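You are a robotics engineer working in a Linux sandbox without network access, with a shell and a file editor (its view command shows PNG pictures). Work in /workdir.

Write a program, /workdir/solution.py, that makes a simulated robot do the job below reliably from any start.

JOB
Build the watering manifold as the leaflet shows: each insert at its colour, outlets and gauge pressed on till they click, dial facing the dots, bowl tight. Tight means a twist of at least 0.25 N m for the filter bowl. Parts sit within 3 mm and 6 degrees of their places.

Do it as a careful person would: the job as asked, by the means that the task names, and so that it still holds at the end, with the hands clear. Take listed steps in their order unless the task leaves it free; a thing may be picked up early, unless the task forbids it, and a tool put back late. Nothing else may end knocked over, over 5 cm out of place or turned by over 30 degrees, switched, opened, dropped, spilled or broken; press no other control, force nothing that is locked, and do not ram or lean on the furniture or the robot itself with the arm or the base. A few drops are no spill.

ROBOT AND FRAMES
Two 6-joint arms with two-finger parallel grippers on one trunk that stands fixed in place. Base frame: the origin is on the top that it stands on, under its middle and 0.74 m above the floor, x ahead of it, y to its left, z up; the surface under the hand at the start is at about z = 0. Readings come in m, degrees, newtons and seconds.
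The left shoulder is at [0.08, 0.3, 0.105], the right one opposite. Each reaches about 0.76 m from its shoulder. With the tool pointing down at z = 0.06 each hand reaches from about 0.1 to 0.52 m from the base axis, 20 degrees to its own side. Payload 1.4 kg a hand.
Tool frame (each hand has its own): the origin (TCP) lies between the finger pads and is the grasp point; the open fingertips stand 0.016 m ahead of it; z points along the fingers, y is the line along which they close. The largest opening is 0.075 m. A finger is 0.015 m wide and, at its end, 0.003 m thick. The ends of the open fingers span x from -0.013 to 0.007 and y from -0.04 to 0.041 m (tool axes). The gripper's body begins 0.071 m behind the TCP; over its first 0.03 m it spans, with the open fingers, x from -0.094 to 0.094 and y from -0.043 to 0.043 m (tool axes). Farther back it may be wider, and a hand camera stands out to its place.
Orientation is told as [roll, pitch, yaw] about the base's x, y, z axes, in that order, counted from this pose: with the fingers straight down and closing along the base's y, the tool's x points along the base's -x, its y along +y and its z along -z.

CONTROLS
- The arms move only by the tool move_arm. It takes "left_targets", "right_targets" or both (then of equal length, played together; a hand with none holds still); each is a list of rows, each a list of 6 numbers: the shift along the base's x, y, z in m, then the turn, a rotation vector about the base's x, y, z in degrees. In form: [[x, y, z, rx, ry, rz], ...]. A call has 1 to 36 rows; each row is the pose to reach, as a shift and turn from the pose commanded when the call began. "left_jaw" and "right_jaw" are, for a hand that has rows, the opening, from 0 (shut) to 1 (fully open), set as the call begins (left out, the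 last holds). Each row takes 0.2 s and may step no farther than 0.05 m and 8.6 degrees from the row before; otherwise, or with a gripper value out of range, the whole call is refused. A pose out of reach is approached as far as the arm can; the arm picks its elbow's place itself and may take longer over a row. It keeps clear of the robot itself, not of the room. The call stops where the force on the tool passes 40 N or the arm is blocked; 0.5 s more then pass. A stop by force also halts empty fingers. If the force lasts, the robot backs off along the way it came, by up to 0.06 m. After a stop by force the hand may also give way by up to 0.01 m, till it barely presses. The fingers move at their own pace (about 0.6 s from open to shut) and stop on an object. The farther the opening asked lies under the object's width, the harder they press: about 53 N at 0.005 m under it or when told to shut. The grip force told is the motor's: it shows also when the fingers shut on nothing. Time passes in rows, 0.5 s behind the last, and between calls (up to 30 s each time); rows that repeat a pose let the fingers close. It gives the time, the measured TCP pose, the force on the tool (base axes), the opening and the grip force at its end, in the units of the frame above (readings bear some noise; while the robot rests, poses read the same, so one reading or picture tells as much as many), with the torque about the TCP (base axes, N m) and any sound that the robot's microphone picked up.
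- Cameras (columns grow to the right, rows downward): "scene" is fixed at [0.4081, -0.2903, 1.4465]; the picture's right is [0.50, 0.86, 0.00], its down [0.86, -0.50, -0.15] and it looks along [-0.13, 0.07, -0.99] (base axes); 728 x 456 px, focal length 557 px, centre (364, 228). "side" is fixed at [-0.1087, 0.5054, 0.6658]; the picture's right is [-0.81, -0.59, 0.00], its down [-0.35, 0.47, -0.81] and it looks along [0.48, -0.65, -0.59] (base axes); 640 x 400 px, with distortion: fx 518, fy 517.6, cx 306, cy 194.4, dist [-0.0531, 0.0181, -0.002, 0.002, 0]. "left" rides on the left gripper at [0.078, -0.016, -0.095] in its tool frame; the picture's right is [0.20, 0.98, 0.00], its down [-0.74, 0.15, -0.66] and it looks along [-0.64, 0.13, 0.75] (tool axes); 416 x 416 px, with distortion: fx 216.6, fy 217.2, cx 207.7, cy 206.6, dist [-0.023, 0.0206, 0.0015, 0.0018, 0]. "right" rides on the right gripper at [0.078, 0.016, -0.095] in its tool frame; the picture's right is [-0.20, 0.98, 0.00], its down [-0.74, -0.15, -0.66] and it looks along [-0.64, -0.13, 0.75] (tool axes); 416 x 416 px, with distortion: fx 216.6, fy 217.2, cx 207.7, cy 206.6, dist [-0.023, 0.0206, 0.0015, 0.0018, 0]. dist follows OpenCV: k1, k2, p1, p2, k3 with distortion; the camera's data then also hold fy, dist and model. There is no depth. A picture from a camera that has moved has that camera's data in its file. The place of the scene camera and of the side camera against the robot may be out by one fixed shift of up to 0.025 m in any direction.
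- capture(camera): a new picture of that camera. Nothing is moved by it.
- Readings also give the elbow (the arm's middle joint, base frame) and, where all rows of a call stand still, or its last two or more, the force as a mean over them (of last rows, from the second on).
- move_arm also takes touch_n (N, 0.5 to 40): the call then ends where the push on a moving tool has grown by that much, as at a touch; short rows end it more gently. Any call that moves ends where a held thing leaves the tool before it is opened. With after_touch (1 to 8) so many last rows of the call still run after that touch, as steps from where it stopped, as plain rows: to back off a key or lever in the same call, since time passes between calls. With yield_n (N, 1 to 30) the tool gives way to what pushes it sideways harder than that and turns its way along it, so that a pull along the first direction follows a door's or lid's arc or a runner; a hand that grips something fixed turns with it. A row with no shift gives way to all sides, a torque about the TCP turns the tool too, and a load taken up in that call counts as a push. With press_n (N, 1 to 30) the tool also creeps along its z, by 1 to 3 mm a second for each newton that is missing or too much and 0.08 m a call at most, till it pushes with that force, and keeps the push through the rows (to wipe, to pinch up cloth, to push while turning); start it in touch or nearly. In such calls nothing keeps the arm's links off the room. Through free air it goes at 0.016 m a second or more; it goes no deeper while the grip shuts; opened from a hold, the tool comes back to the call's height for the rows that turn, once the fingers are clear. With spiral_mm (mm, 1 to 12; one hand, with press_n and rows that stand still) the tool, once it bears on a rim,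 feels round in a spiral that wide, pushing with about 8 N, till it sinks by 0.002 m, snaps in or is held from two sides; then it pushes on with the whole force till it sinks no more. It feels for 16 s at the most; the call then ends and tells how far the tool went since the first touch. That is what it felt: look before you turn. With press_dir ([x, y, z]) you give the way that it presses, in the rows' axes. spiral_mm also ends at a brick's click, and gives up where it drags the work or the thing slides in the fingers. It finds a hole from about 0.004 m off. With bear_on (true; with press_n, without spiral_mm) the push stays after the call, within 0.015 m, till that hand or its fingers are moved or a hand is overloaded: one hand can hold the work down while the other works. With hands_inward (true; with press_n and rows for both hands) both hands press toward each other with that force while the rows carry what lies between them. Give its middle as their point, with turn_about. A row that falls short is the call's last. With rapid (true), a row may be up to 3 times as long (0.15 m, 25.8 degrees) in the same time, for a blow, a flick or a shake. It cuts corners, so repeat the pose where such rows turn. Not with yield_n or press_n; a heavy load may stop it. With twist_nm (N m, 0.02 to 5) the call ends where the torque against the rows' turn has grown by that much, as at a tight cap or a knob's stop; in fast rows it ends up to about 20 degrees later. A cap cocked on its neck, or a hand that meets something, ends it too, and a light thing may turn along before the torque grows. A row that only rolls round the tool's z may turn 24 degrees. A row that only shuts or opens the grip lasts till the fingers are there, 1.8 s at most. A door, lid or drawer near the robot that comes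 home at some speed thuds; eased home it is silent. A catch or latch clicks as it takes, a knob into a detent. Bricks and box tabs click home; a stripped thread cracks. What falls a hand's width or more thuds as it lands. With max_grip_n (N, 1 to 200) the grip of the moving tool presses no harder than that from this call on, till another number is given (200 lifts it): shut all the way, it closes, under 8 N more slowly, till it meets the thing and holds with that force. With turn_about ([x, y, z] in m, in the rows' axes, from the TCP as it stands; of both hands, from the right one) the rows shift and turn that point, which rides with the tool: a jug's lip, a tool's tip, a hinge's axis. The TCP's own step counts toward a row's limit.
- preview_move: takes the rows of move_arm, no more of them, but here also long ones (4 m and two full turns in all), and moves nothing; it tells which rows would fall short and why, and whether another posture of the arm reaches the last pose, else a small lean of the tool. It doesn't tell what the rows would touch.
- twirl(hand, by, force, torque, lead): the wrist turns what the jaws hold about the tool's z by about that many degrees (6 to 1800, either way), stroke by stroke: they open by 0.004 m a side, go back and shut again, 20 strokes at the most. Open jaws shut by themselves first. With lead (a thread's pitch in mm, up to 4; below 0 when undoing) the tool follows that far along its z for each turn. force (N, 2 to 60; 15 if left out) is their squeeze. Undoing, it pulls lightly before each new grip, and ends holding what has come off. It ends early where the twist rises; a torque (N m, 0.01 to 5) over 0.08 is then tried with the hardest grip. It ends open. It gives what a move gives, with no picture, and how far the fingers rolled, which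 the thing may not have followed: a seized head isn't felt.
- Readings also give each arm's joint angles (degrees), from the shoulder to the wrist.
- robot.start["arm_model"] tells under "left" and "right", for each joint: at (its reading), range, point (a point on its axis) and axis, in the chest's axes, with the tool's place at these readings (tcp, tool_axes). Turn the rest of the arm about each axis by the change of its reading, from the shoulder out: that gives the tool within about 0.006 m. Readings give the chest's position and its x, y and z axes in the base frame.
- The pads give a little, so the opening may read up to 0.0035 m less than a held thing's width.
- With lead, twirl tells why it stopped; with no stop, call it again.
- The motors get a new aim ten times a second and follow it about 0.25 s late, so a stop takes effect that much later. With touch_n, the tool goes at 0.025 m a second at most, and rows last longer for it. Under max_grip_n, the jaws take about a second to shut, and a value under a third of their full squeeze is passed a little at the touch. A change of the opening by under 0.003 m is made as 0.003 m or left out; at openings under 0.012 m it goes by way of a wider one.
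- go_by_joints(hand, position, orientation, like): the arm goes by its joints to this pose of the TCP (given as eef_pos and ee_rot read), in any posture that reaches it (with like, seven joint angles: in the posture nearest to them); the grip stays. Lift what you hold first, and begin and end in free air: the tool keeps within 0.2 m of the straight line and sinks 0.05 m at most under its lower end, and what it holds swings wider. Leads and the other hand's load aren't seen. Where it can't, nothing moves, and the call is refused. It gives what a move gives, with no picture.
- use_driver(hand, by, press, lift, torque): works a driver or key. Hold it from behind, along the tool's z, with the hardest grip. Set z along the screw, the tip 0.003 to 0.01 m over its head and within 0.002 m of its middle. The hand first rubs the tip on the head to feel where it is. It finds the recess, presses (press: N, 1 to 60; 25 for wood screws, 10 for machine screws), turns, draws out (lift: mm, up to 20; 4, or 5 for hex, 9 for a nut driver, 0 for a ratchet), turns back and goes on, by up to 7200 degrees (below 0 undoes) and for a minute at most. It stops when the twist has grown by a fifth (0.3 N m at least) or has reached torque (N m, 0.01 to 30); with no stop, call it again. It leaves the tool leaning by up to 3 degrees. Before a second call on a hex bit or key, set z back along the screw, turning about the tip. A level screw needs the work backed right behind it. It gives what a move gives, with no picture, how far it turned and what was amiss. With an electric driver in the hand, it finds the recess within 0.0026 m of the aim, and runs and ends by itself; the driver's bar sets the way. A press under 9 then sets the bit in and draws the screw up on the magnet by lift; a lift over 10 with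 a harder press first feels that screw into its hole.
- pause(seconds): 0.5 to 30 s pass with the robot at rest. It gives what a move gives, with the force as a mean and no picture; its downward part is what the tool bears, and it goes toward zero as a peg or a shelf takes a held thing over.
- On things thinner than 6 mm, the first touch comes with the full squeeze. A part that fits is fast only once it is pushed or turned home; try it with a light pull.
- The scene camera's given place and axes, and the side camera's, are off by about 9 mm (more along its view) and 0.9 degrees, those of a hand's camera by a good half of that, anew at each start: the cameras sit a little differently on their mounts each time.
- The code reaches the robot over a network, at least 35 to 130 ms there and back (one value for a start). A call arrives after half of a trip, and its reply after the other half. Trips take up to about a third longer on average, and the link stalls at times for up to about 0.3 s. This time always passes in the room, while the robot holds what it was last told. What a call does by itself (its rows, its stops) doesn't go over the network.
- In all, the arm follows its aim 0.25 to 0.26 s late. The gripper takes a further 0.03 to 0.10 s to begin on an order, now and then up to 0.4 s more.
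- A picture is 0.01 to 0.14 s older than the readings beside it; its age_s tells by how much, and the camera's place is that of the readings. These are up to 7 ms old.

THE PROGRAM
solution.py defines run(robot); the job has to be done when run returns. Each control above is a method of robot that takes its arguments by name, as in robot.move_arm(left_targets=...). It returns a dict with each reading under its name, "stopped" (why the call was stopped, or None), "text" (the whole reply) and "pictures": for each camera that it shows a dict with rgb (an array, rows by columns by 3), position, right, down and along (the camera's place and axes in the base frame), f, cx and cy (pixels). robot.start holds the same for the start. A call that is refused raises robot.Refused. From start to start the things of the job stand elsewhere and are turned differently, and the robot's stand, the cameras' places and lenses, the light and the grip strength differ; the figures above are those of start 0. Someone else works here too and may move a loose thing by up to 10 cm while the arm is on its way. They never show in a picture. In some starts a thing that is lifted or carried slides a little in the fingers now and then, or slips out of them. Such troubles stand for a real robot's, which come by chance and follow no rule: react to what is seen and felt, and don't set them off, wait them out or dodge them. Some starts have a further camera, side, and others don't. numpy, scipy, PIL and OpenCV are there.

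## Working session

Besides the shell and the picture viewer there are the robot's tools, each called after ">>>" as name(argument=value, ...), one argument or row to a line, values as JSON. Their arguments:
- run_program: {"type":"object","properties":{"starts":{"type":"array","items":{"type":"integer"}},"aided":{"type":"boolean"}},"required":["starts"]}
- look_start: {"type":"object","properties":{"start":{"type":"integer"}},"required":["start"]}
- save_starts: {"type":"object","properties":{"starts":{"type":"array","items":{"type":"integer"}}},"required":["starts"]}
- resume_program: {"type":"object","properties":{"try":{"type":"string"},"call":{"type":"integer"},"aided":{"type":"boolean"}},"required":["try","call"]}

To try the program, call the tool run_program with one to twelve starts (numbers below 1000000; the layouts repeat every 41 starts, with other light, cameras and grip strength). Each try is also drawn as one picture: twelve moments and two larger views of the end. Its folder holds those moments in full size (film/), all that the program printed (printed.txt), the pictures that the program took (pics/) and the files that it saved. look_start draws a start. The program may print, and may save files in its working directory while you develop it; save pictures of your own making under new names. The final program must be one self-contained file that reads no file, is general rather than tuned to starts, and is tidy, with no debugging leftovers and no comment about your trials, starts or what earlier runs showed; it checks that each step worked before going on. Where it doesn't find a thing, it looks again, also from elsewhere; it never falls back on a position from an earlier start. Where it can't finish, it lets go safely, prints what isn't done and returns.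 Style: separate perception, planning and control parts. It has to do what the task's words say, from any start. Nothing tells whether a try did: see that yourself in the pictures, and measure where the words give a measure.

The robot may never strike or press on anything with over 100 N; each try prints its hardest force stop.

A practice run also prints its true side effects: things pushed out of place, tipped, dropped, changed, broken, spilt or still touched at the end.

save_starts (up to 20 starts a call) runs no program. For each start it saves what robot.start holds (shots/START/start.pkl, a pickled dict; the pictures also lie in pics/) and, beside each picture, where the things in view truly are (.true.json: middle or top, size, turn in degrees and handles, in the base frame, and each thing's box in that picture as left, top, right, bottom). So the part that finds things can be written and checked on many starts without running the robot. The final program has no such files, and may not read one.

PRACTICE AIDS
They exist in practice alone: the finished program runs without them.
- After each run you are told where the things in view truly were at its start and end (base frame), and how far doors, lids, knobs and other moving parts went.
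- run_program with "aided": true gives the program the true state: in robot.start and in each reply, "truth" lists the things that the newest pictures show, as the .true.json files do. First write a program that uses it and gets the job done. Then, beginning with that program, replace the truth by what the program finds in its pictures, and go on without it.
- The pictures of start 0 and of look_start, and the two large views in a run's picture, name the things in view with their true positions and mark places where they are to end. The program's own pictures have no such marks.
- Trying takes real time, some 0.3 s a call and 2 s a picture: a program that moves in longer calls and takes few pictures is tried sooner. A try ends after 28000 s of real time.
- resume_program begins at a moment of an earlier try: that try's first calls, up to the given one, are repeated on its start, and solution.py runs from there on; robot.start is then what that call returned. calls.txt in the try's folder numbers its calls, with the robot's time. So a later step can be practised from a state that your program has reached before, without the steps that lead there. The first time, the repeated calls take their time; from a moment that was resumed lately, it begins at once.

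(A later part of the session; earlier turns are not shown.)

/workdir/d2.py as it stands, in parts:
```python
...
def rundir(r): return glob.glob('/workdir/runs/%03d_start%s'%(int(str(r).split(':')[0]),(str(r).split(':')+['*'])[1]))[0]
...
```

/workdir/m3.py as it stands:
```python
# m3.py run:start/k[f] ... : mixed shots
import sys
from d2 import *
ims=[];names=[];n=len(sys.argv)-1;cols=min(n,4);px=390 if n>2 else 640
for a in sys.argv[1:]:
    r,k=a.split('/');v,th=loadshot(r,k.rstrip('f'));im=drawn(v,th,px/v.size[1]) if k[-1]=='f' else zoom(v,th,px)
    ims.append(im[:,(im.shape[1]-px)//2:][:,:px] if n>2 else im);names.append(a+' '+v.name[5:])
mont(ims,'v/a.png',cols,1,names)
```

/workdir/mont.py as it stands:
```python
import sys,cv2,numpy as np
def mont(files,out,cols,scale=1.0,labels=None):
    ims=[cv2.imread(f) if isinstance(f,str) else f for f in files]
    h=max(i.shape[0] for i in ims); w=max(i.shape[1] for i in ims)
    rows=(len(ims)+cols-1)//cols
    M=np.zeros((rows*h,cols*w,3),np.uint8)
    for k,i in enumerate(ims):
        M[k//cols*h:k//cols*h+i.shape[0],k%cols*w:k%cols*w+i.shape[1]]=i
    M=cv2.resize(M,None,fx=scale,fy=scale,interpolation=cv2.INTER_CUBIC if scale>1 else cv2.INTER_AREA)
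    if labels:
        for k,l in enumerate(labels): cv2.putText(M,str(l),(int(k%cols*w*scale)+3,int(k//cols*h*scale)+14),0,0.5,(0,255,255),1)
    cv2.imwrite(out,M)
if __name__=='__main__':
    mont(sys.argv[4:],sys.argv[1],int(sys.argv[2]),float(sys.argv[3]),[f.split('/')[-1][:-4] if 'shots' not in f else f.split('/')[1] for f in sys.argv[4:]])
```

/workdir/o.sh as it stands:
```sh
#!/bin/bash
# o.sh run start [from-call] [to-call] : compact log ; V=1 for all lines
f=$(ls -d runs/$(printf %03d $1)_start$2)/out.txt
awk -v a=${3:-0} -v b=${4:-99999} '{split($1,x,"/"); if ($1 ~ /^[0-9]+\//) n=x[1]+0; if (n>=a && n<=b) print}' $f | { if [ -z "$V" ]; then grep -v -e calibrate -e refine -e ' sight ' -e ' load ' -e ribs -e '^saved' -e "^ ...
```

```bash
cd /workdir; cat src/a_geometry.py | sed -n 1,168p; cat ed.py; grep -a -h -A1 "'heard': 'snap'" runs/029_*/out.txt | grep -a push | awk '{print $3}' | sort -n | uniq -c
```

```text
"""Builds the watering manifold as its leaflet shows.

The order is the leaflet's: inserts, outlets, seal ring, filter screen, bowl, gauge.
The file has these parts: geometry, models, perception, planning, control and the job.
Lengths are in mm and angles in degrees; a pose is a 4 x 4 matrix. The world frame is the
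robot's base frame with the bench top at z = 0.
"""
import contextlib
import copy
import functools
import itertools
from dataclasses import dataclass, field, replace

import cv2
import numpy as np
from scipy.optimize import least_squares, linear_sum_assignment
from scipy.spatial.transform import Rotation

cv2.setNumThreads(1)

# ======================================================================================
# Geometry
# ======================================================================================

UP = np.array([0.0, 0.0, 1.0])
RAD = np.pi / 180


def shift(x=0.0, y=0.0, z=0.0):
    pose = np.eye(4)
    pose[:3, 3] = x, y, z
    return pose


def turn(axis, angle):
    """Pose turned about the x (0), y (1) or z (2) axis."""
    i, j = (axis + 1) % 3, (axis + 2) % 3
    pose = np.eye(4)
    pose[i, i] = pose[j, j] = np.cos(angle * RAD)
    pose[j, i] = np.sin(angle * RAD)
    pose[i, j] = -pose[j, i]
    return pose


def flat(x, y, yaw, z=0.0):
    return shift(x, y, z) @ turn(2, yaw)


def inverse(pose):
    out = np.eye(4)
    out[:3, :3] = pose[:3, :3].T
    out[:3, 3] = -out[:3, :3] @ pose[:3, 3]
    return out


def place(pose, points):
    return np.asarray(points, float) @ pose[:3, :3].T + pose[:3, 3]


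def nudged(pose, step, about=None):
    """The pose after a shift and a rotation vector in world axes, turning about a point."""
    about = pose[:3, 3] if about is None else about
    rotation = cv2.Rodrigues(np.asarray(step[3:], float) * RAD)[0]
    out = np.eye(4)
    out[:3, :3] = rotation @ pose[:3, :3]
    out[:3, 3] = rotation @ (pose[:3, 3] - about) + about + step[:3]
    return out


def gap(start, end, local=(0, 0, 0)):
    """Shift of a point that rides with the pose, and rotation vector, from start to end."""
    rotation = Rotation.from_matrix(end[:3, :3] @ start[:3, :3].T).as_rotvec(degrees=True)
    return np.r_[place(end, local) - place(start, local), rotation]


def length(vector):
    return np.linalg.norm(vector, axis=-1)


def unit(vector):
    return vector / (length(vector)[..., None] + 1e-12)


def heading(vector):
    return np.arctan2(vector[1], vector[0]) / RAD


def lean(pose):
    """Angle between the pose's z axis and the vertical."""
    return np.arccos(np.clip(pose[2, 2], -1, 1)) / RAD


def wrap(angle):
    return (angle + 180) % 360 - 180


def circle(radius, z=0.0, count=32, x=0.0, y=0.0):
    angles = (np.arange(count) + 0.5) * 2 * np.pi / count
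    return np.c_[x + radius * np.cos(angles), y + radius * np.sin(angles), np.full(count, float(z))]


def corners(low, high):
    return np.array(list(itertools.product(*zip(low, high))), float)


def along(points, spacing):
    """Points spread evenly along a polyline, and the line's direction at each."""
    points = np.asarray(points, float)
    spots, directions = [], []
        count = max(1, round(length(b - a) / spacing))
        spots.append(a + np.outer((np.arange(count) + 0.5) / count, b - a))
        directions.append(np.tile(unit(b - a), (count, 1)))
    return np.vstack(spots), np.vstack(directions)


# ----- The arm. Joints: swing, three pitches, side bend, roll about the tool's z. -----

DOWN = np.diag([-1.0, 1.0, -1.0, 1.0])
ARM_BASE = {"left": np.array([60.0, 300.0, 105.0]), "right": np.array([60.0, -300.0, 105.0])}
JOINT_AXIS = (2, 1, 1, 1, 0, 2)
JOINT_AT = ((0, 0, 0), (20, 0, 0), (0, 0, 264), (-60, 0, 245), (0, 0, 74), (0, 0, 0))
TCP_AT = np.array([44.0, 0.0, 166.3])
JOINT_LOW = np.array([-148.0, -88, 2, -88, -88, -118])
JOINT_HIGH = np.array([148.0, 118, 175, 88, 88, 118])


def hand_pose(point, yaw, pitch=0.0):
    """Fingers down, turned by yaw; a positive pitch raises the hand's camera."""
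    return flat(point[0], point[1], yaw, point[2]) @ DOWN @ turn(1, pitch)


def link_poses(side, joints):
    """Poses of the six links and, last, of the tool."""
    pose, poses = shift(*ARM_BASE[side]), []
    for axis, at, angle in zip(JOINT_AXIS, JOINT_AT, joints):
        step = turn(axis, angle)
        step[:3, 3] = at
        pose = pose @ step
        poses.append(pose)
    return poses + [pose @ shift(*TCP_AT)]


def forward(side, joints):
    return link_poses(side, joints)[-1]


def solve_joints(side, tool):
    """Joint angles for one tool pose or a stack of them, with the elbow up; NaN where it is too far."""
    wrist = tool[..., :3, 3] - tool[..., :3, :3] @ TCP_AT - ARM_BASE[side]
    swing = np.arctan2(wrist[..., 1], wrist[..., 0])
    across = np.cos(swing)[..., None] * tool[..., 1, :3] - np.sin(swing)[..., None] * tool[..., 0, :3]
    outward = np.cos(swing) * tool[..., 0, 2] + np.sin(swing) * tool[..., 1, 2]
    pitch = np.arctan2(outward, tool[..., 2, 2]) % (2 * np.pi)
    bend, roll = -np.arcsin(np.clip(across[..., 2], -1, 1)), np.arctan2(across[..., 0], across[..., 1])
    upper, fore, hand = JOINT_AT[2][2], length(JOINT_AT[3]), JOINT_AT[4][2]
    out = length(wrist[..., :2]) - JOINT_AT[1][0] - hand * np.sin(pitch)
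    high = wrist[..., 2] - hand * np.cos(pitch)
    cosine = (out ** 2 + high ** 2 - upper ** 2 - fore ** 2) / (2 * upper * fore)
    fold = np.arccos(np.where(np.abs(cosine) <= 1, cosine, np.nan))
    shoulder = np.arctan2(out, high) - np.arctan2(fore * np.sin(fold), upper + fore * cosine)
    elbow = fold + np.arctan2(-JOINT_AT[3][0], JOINT_AT[3][2])
    return np.stack([swing, shoulder, elbow, pitch - shoulder - elbow, bend, roll], -1) / RAD


def joint_margin(joints):
    """Degrees left to the nearest joint's end; negative where there is no such posture."""
    return np.nan_to_num(np.minimum(joints - JOINT_LOW, JOINT_HIGH - joints).min(-1), nan=-90)
def sub(f,a,b,n=1):
    f='/workdir/src/'+{'a':'a_geometry','b':'b_models','c':'c_perception','d':'d_planning','e':'e_control','f':'f_job'}[f]+'.py'
    s=open(f).read();assert a in s,(f,a);assert n==0 or s.count(a)==1,('ambiguous',a);open(f,'w').write(s.replace(a,b))
def between(f,a,z,b):
    "replace from the start of a up to (not including) z"
    f='/workdir/src/'+{'a':'a_geometry','b':'b_models','c':'c_perception','d':'d_planning','e':'e_control','f':'f_job'}[f]+'.py'
    s=open(f).read();assert s.count(a)==1,(f,a,s.count(a));i=s.index(a);j=s.index(z,i) if z else len(s);open(f,'w').write(s[:i]+b+s[j:])
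      1 10
     27 16
      1 17.8
      1 18.4
      1 19.4
      1 19.5
      1 19.8
      1 20.6
      1 20.7
      1 20.8
      3 20.9
      1 21
      2 21.3
      1 21.4
     24 22
      3 34
```

```bash
cd /workdir; for f in runs/02[89]_*/out.txt; do echo -n "$(echo $f | cut -d/ -f2): "; grep -a -A1 "'heard': 'snap'" $f | grep -a push | awk '{printf "%s ", $3}'; echo; done; grep -a -B7 -A1 "'heard': 'snap'" runs/029_*/out.txt | grep -a -B8 "push 34" | cut -c6-150
```

```text
028_start0: 16 16 22 16 16 
028_start1: 16 22 21.3 16 22 22 
028_start13: 16 21 22 16 16 22 
028_start14: 16 22 19.5 16 
028_start16: 22 16 16 16 19.5 16 
028_start19: 15.9 22 18.4 17.6 16 
028_start2: 22 16 16 22 20.8 22 
028_start23: 16 27.4 10 16 21.3 16 
028_start25: 21 16 16 20.4 16 
028_start31: 20.2 16 16 16 16 16 
028_start36: 21 16 22 20.8 16 
028_start8: 22 22 22 20.5 21.5 22 
029_start0: 22 22 22 22 21.4 20.9 
029_start14: 16 20.7 10 19.5 
029_start19: 16 22 18.4 17.8 16 22 
029_start22: 16 16 16 16 19.4 16 
029_start25: 20.9 22 16 21.3 16 16 
029_start26: 16 16 34 16 16 16 
029_start3: 22 34 22 22 20.6 16 
029_start30: 22 16 20.8 22 16 22 
029_start36: 16 22 34 21 20.9 22 
029_start37: 22 21.3 16 16 19.8 22 
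029_start5: 22 16 22 22 16 22 
029_start7: 22 16 16 22 16 22 
029_start26/out.txt-495/656s reached [0. 0.] [-0.3  0.1 -0.4  0.1  0.1 -0.1] [-1.3 -0.1 -0.7]
029_start26/out.txt-496/657s gripped 28.7
029_start26/out.txt-497/658s push 5 [ 0.4 -0.4 -0.7] 0.675 [ 0.3 -0.2  8. ]
029_start26/out.txt-498/659s push 10 [ 0.8 -0.7 -1.2] 0.535 [-0.6  0.3  9.9]
029_start26/out.txt-499/660s push 16 [ 0.9 -1.  -1.8] 0.468 [ 0.3  0.  16.6]
029_start26/out.txt-500/662s push 22 [ 0.8 -1.4 -3.9] 0.481 [ 0.   0.6 21.8]
029_start26/out.txt-501/663s push 28 [ 0.7 -4.1 -7.2] 1.02 [-1.5  0.1 26.1]
029_start26/out.txt:    # 502 move_arm {'heard': 'snap'}
029_start26/out.txt-502/664s push 34 [ 1.3 -4.3 -9. ] 1.35 [ 1.5 -1.7 37.2]

029_start3/out.txt-444/626s reached [0. 0.] [ 0.7 -0.6 -0.5  0.  -0.1  0.1] [0.4 0.1 2.1]
029_start3/out.txt-445/627s gripped 28.6
029_start3/out.txt-446/628s push 5 [ 0.  -0.1 -1.6] 0.519 [ 0.9 -0.2  7.2]
029_start3/out.txt-447/630s push 10 [ 0.8 -0.6 -2.1] 0.718 [ 0.6 -1.  12.7]
029_start3/out.txt-448/631s push 16 [ 0.8 -1.  -3. ] 0.714 [-1.2 -0.1 17.5]
029_start3/out.txt-449/632s push 22 [ 1.3 -1.6 -5. ] 0.846 [-1.3 -0.3 21.6]
029_start3/out.txt-450/633s push 28 [ 1.8 -3.5 -8.3] 1.23 [ 0.   0.1 27.2]
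029_start3/out.txt:    # 451 move_arm {'heard': 'snap'}
029_start3/out.txt-451/635s push 34 [ 1.9 -4.  -9.9] 1.3 [-1.5 -0.4 32.5]

029_start36/out.txt-557/744s reached [0. 0.] [-0.2  0.8 -1.1 -0.3  0.1  0.1] [ 1.4  0.7 -0.6]
029_start36/out.txt-558/745s gripped 28.4
029_start36/out.txt-559/746s push 5 [ 0.6  0.5 -1. ] 1.46 [-1.4  0.5  6.8]
029_start36/out.txt-560/747s push 10 [ 0.7  0.3 -1.5] 1.4 [-1.   0.3 12.7]
029_start36/out.txt-561/748s push 16 [ 0.7  0.2 -2. ] 1.4 [-0.1  0.2 17.6]
029_start36/out.txt-562/749s push 22 [ 0.5 -0.6 -3. ] 1.2 [-1.   0.2 24.2]
029_start36/out.txt-563/750s push 28 [ 0.1 -2.9 -7.2] 0.492 [ 0.   0.7 29. ]
029_start36/out.txt:    # 564 move_arm {'heard': 'snap'}
029_start36/out.txt-564/752s push 34 [ 0.8 -3.1 -8.8] 0.518 [ 1.9  1.8 34.4]
```

```bash
cd /workdir; V=1 ./o.sh 29 26 174 236 | grep -v -e agreement -e push; V=1 ./o.sh 29 36 150 215 | grep -v -e agreement -e push -e refine -e dial -e cross; ./py - <<'E'
from d2 import *
for st,a,b in((26,174,245),(36,150,225)):
    print([f.split('/')[-1][1:4] for f in sorted(glob.glob(rundir('29:%d'%st)+'/p0*.pkl')) if a<pickle.load(open(f,'rb'))[4]<b])
E
```

```text
174/266s gripped 15.8
177/269s load [0.1 -0.1 0.2 0 0.3 -0.1] 32 0.681 15.8
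177/269s deliver 4.76 ((r 46 0))
181/277s load [0.2 -0.2 0.9 0.4 0 0.4] 29 0.617 15.8
181/277s sight (203 0.898 [-0.1 0.7 0.7 -0.3 0 -0.1])
184/279s load [-3 -0.5 3.2 0.7 -8 0.2] 36 0.667 15.8
184/279s sight (205 0.907 [-0.1 0.2 0.4 0 0 0.1])
190/284s load [-0.3 -0.1 0.4 0 -1.1 0.] 39 0.722 15.8
190/284s sight (202 0.91 [0.1 0.1 0 0 0 0.])
192/285s aligned [-0.2 -0.1 -0.2 -0.4 0.6 0.1]
196/289s lowered [-2 3.1 6.4] [-1.6 -0.8 3.]
205/299s load [-0.3 -0.1 0.3 -0.1 -1.4 -0.1] 40 0.741 15.8
205/299s sight (198 0.917 [-0.4 0.6 -0.4 0 0.1 0.1])
205/299s fastened [-2.2 3.1 6.5]
red insert: it doesn't go in
205/299s SETBACK it doesn't go in
206/300s deliver 5.06 ((r 56 0))
209/303s load [-0.3 -0.1 0.3 0.1 -0.9 0.1] 42 0.778 15.8
209/303s sight (198 0.904 [-0.6 0.8 1.3 -0.3 -0.1 -0.])
211/304s load [-0.4 -0.1 0.3 0 -0.9 -0.] 41 0.759 15.8
211/304s sight (202 0.922 [-0.1 0 0.1 0 0 -0.])
218/309s load [-0.4 0 0.3 -0.1 -1.3 -0.1] 40 0.741 15.8
218/309s sight (201 0.91 [0.1 -0.1 -0.2 0 0.1 0.])
221/311s aligned [0.1 0.1 0.2 0 -0.1 -0.2]
225/315s lowered [-0.6 -0.8 2.7] [-4.5 -2.6 5.3]
234/324s load [-0.3 -0.1 0.4 0.1 -1.3 0.1] 43 0.796 15.8
234/324s sight (208 0.937 [-0.3 0.5 -0.5 0.1 0.1 0.])
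234/324s fastened [0.3 -0.4 -0.7]
152/221s pregrasp [-2.4 2.4 1.2 0 0 0.6] 53 0.946
156/226s reached [0 0.] [-0.3 -0.5 -0.3 -0.2 0.1 0.1] [0.8 1.2 -0.9]
157/226s gripped 15.8
160/229s load [0.4 -0.2 0 -0.1 -0.5 -0.2] 32 0.64 15.8
160/229s deliver 4.05 ((r 46 0))
164/240s load [-1.3 -0.9 1.6 0.7 -7.6 1.2] 40 0.727 15.8
164/240s sight (197 0.887 [0.5 -0.7 0.4 -0.2 0.1 -0.1])
167/242s load [-0.2 -0.2 0.1 0.1 -0.3 0.1] 41 0.745 15.8
167/242s sight (194 0.878 [-0.2 0.1 0.3 0 0 0.1])
172/246s load [-0.2 -0.1 0.1 0 -0.2 0.1] 39 0.709 15.8
172/246s sight (194 0.894 [0 -0.3 -0.2 0 -0.1 0.])
172/246s aligned [-0.1 0.7 0.3 -0.1 0.2 0.1]
175/249s lowered [-1.4 4 8.3] [-1.5 0.1 3.1]
184/258s load [-0.1 -0.2 0 0.1 0 0.1] 37 0.673 15.8
184/258s sight (186 0.907 [0.4 0.7 -0.8 0 0.2 0.])
184/258s fastened [-0.9 3.6 8.9]
red insert: it doesn't go in
184/258s SETBACK it doesn't go in
185/259s deliver 4.07 ((r 54 0))
189/263s load [-0.2 -0.2 0.1 0.1 -0.1 0.2] 39 0.709 15.8
189/263s sight (194 0.878 [0.4 -0.8 0.4 -0.2 -0.1 -0.1])
191/264s load [-0.1 -0.1 0.2 0.1 -0.2 0.2] 42 0.764 15.8
191/264s sight (202 0.914 [-0.1 0 0.1 -0.1 0.1 0.])
194/266s load [-0.2 -0.1 0.1 0.1 -0.2 0.2] 41 0.745 15.8
194/266s sight (198 0.917 [-0.1 -0.1 0.1 0.1 0.1 -0.])
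194/266s aligned [-0.3 0.4 0.2 0.3 0.2 -0.1]
198/270s lowered [-2 -0.1 5.7] [-6.3 -1.9 5.6]
207/279s load [-0.1 -0.2 0.1 0.1 -0.3 0.1] 41 0.745 15.8
207/279s sight (191 0.914 [-0.1 -0.1 -0.7 0.1 0.1 0.])
207/279s fastened [-0.5 -1.2 1.7]
215/290s sight (141 0.972 [-0.2 -0.5 0.5 0.2 0.1 0.1])
215/290s verify red insert [1.1 -0.5 3.4 1 0.5 -19.7] 34 0.723 ((insert [341 -376 63.] 10 61))
['030', '031', '032', '033', '034', '035', '036', '037', '038', '039', '040']
['026', '027', '028', '029', '030', '031', '032', '033', '034', '035', '036', '037', '038']
```

```bash
cd /workdir; ./py m3.py 29:26/30 29:26/31 29:26/32 29:26/33 29:26/34 29:26/38 29:36/26 29:36/27 29:36/28 29:36/30 29:36/31 29:36/35
```

```text
(no output)
```

View /workdir/v/a.png

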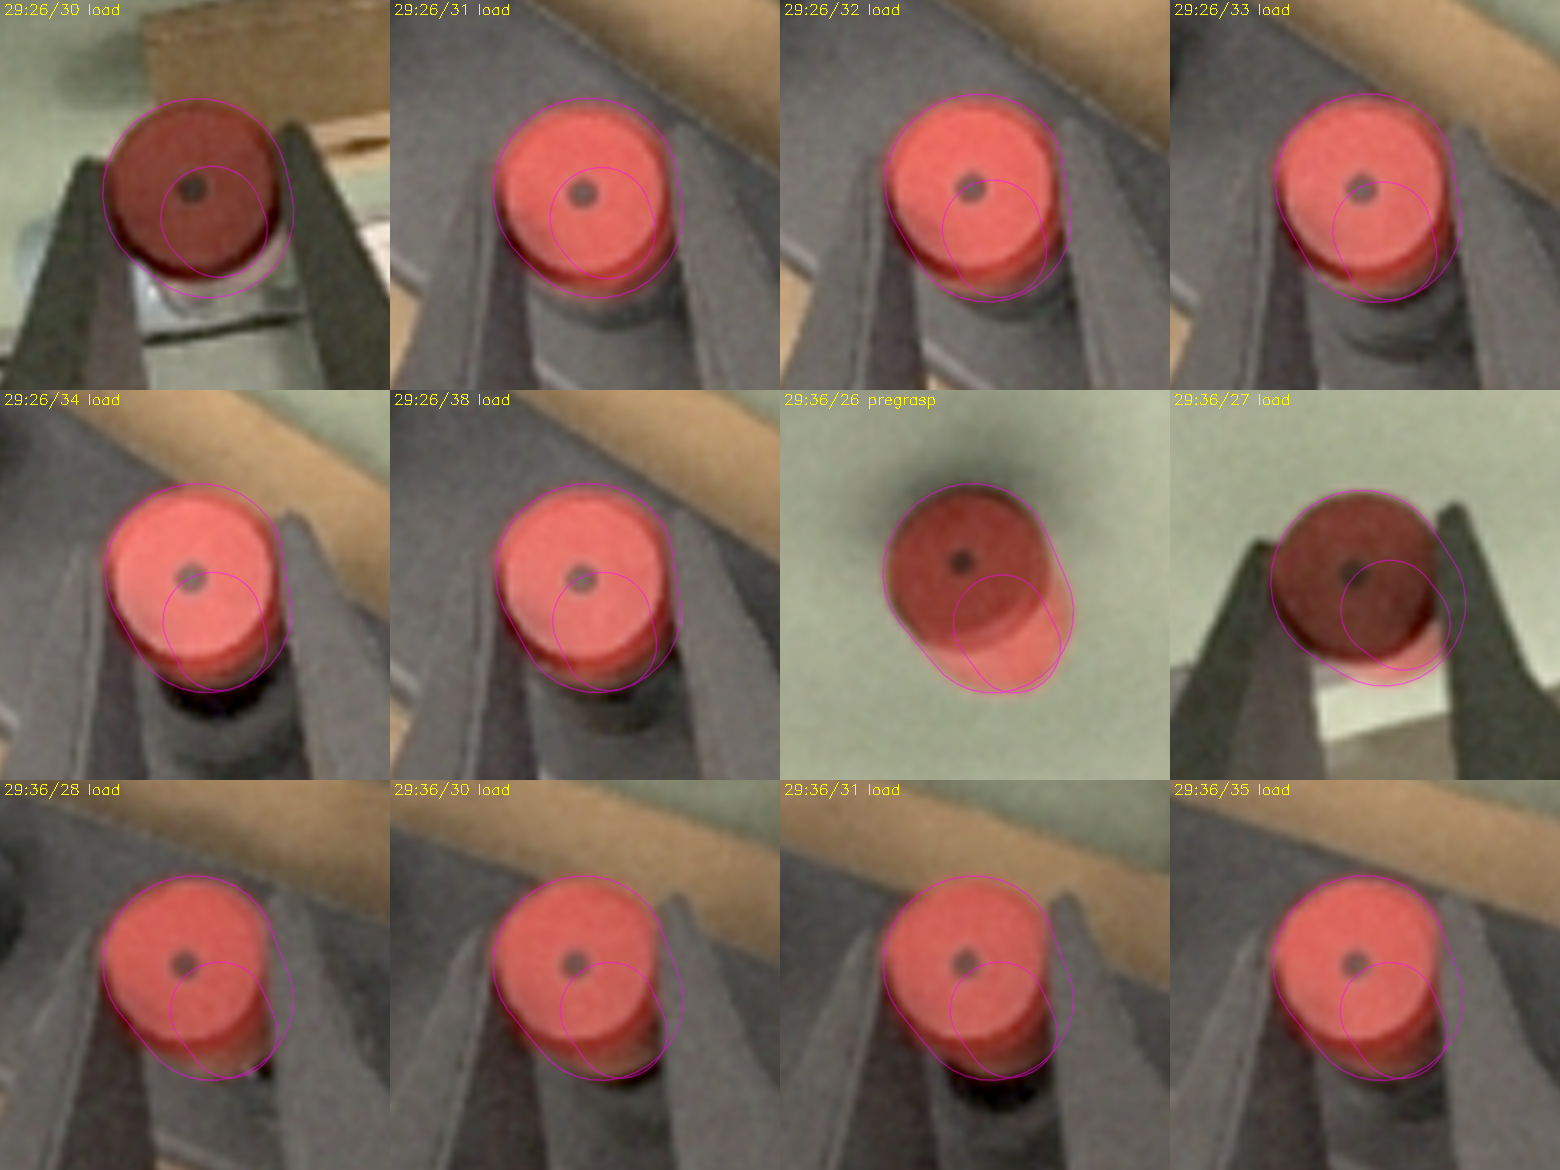

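```bash
cd /workdir; cat > t25.py <<'E'
import re,glob,sys,numpy as np
for f in sorted(glob.glob('runs/%03d_*/out.txt'%int(sys.argv[1]))):
    prev=''
    for l in open(f,errors='ignore'):
        l=re.sub(' +',' ',l.strip()).replace('[ ','[');w=l.split(' ')
        if len(w)<2: continue
        if w[1]=='=====': seat=w[2][:6]+w[3][:3] if len(w)>3 else w[2]
        if w[1] in('fetch','deliver') : ch=l[l.index('(('):l.index(')')+1]
        if w[1]=='load':
            s=np.array(l[l.index('[')+1:l.index(']')].split(),float)
            if np.linalg.norm(s*(1,1,1,.5,.5,.5))>4: print(f.split('start')[1].split('/')[0],w[0],seat,ch,'after',prev,l[l.index('['):])
        if w[1] in('gripped','lowered','push','load','deliver'): prev=w[1]+(' '+w[-2] if w[1]=='load' else '')
E
python3 t25.py 29
```

```text
0 388/501s outletat ((r 40 0) after gripped [-2.9 0.2 -2.1 -0.1 -21.1 0.2] 31 0.287 28.3
0 896/1212s gauge ((r -111 90) after deliver [-2. 0.5 3.4 1. 0.1 -0.7] 98.5 0.602 42.7
14 1005/1412s gauge ((r -13 0) after load 0.627 [-3.2 -1. 9.3 -1.7 3. 1.4] 49.1 0.45 19.3
19 863/1162s gauge ((r -58 0) after gripped [-1.2 -0.2 3. -0.3 4.7 0.7] 151 0.827 42.6
19 927/1223s gauge ((r -57 0) after lowered [-0.5 0.1 2.4 -3. 8.2 1. ] 56.3 0.476 42.6
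22 800/1114s gauge ((r -110 90) after deliver [4. 0.9 -5.9 1.4 2.3 0.3] 146 0.811 42.6
22 817/1133s gauge ((r -58 0) after gripped [-1.6 -0. 1. -1.8 6.8 1.4] 153 0.858 42.6
22 820/1141s gauge ((r -65 0) after deliver [1.5 0.5 -2.7 2.2 -7.7 0.1] 70.3 0.825 42.6
22 875/1192s gauge ((r -24 0) after gripped [-4.4 -1.2 4.1 2.1 -2.3 0.2] 73 0.44 19.1
22 881/1203s gauge ((r -22 0) after load 0.394 [2.9 0.4 -3.3 -1.5 -8. 3.2] 83 0.525 19.1
22 911/1230s gauge ((r -14 0) after load 0.393 [-5.1 0.1 -4. 0.9 -0.7 -0.6] 65 0.451 19.1
22 1027/1387s gauge ((r -24 0) after deliver [2.7 0.1 -3.2 0.7 0. 3.4] 99 0.579 19.4
25 306/406s outletat ((r 40 0) after load 0.205 [2.3 0.6 -4.7 0.4 1.4 0.4] 20 0.25 28.3
25 524/710s outletat ((r 40 0) after load 0.295 [-2.8 -0.1 2.8 -0. 1.2 -0.3] 27 0.355 28.6
25 954/1229s gauge ((r -55 0) after lowered [-0.1 -0.1 -0.1 -0.5 9.6 3. ] 62.5 0.534 43
26 184/279s redins ((r 46 0) after load 0.617 [-3. -0.5 3.2 0.7 -8. 0.2] 36 0.667 15.8
26 263/369s whiteins ((r -3 0) after deliver [0.7 0.4 0.1 -0.8 9.1 0.4] 40 0.645 16.2
3 118/187s yellowins ((r 46 0) after gripped [-3.5 -0.2 3.6 -0.6 -7.3 -1.3] 41 0.745 15.5
3 431/606s outletat ((r 40 0) after push [8.2 2.2 6.4 1.3 -2.2 1.3] 11 0.111 28.3
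3 961/1384s gauge ((r -58 0) after gripped [-1. -0.4 3.5 -2.1 4.9 1.4] 154 0.837 42.4
3 966/1396s gauge ((r -63 0) after deliver [2.6 0.6 -4.3 -0.4 4.2 0.4] 73.5 0.585 42.4
3 989/1425s gauge ((r -68 90) after deliver [-2. -0.4 3.8 0.4 -0.9 0.2] 142 0.747 42.4
3 1008/1447s gauge ((r -58 0) after gripped [-2.6 -0.3 2.8 -1.4 5.2 2. ] 153 0.832 42.6
30 894/1195s gauge ((r -64 0) after lowered [4.1 -0.1 -3.9 0.7 11.7 -0.6] 48.2 0.372 42.6
36 112/159s yellowins ((r 1 0) after push [-1.3 -0.1 -1.5 4. -9.5 0.4] 39 0.672 16
36 164/240s redins ((r 46 0) after deliver [-1.3 -0.9 1.6 0.7 -7.6 1.2] 40 0.727 15.8
36 542/722s outletat ((r 40 0) after push [3.3 0.8 -3.5 1.2 -0.7 0.7] 29 0.312 28.2
36 1049/1415s gauge ((r -63 0) after lowered [1.3 0.2 -3.2 -0.1 8.6 3.9] 62.9 0.547 43
37 795/1057s gauge ((r -110 90) after gripped [1.6 0.1 -5.4 -1. 0.7 -1.5] 114 0.623 43
37 816/1088s gauge ((r -58 0) after gripped [-2.1 0.1 1.1 -2.4 6.3 1.5] 164 0.895 43
7 96/153s blueins ((r 43 0) after push [-3.4 -0.3 2.6 -0.1 -8.4 -0.2] 38 0.731 15.3
7 241/332s whiteins ((r 0 0) after push [-1.7 0.3 -2.2 3.7 -11.7 0.5] 36 0.632 15.3
7 935/1217s gauge ((r 0 0) after lowered [-1.7 0.2 2.2 0.6 12.2 1.8] 77 0.642 19
7 949/1231s gauge ((r -24 0) after gripped [-4.2 0.5 7.1 -1.7 1.8 1.2] 96 0.608 19
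7 952/1236s gauge ((r -26 0) after deliver [3.1 -0.4 -6.4 1.1 0.4 -1.4] 101 0.62 19
7 962/1244s gauge ((r -26 0) after load 0.65 [1.9 0.4 -4.4 0.6 -2.4 0.6] 102 0.729 19
```

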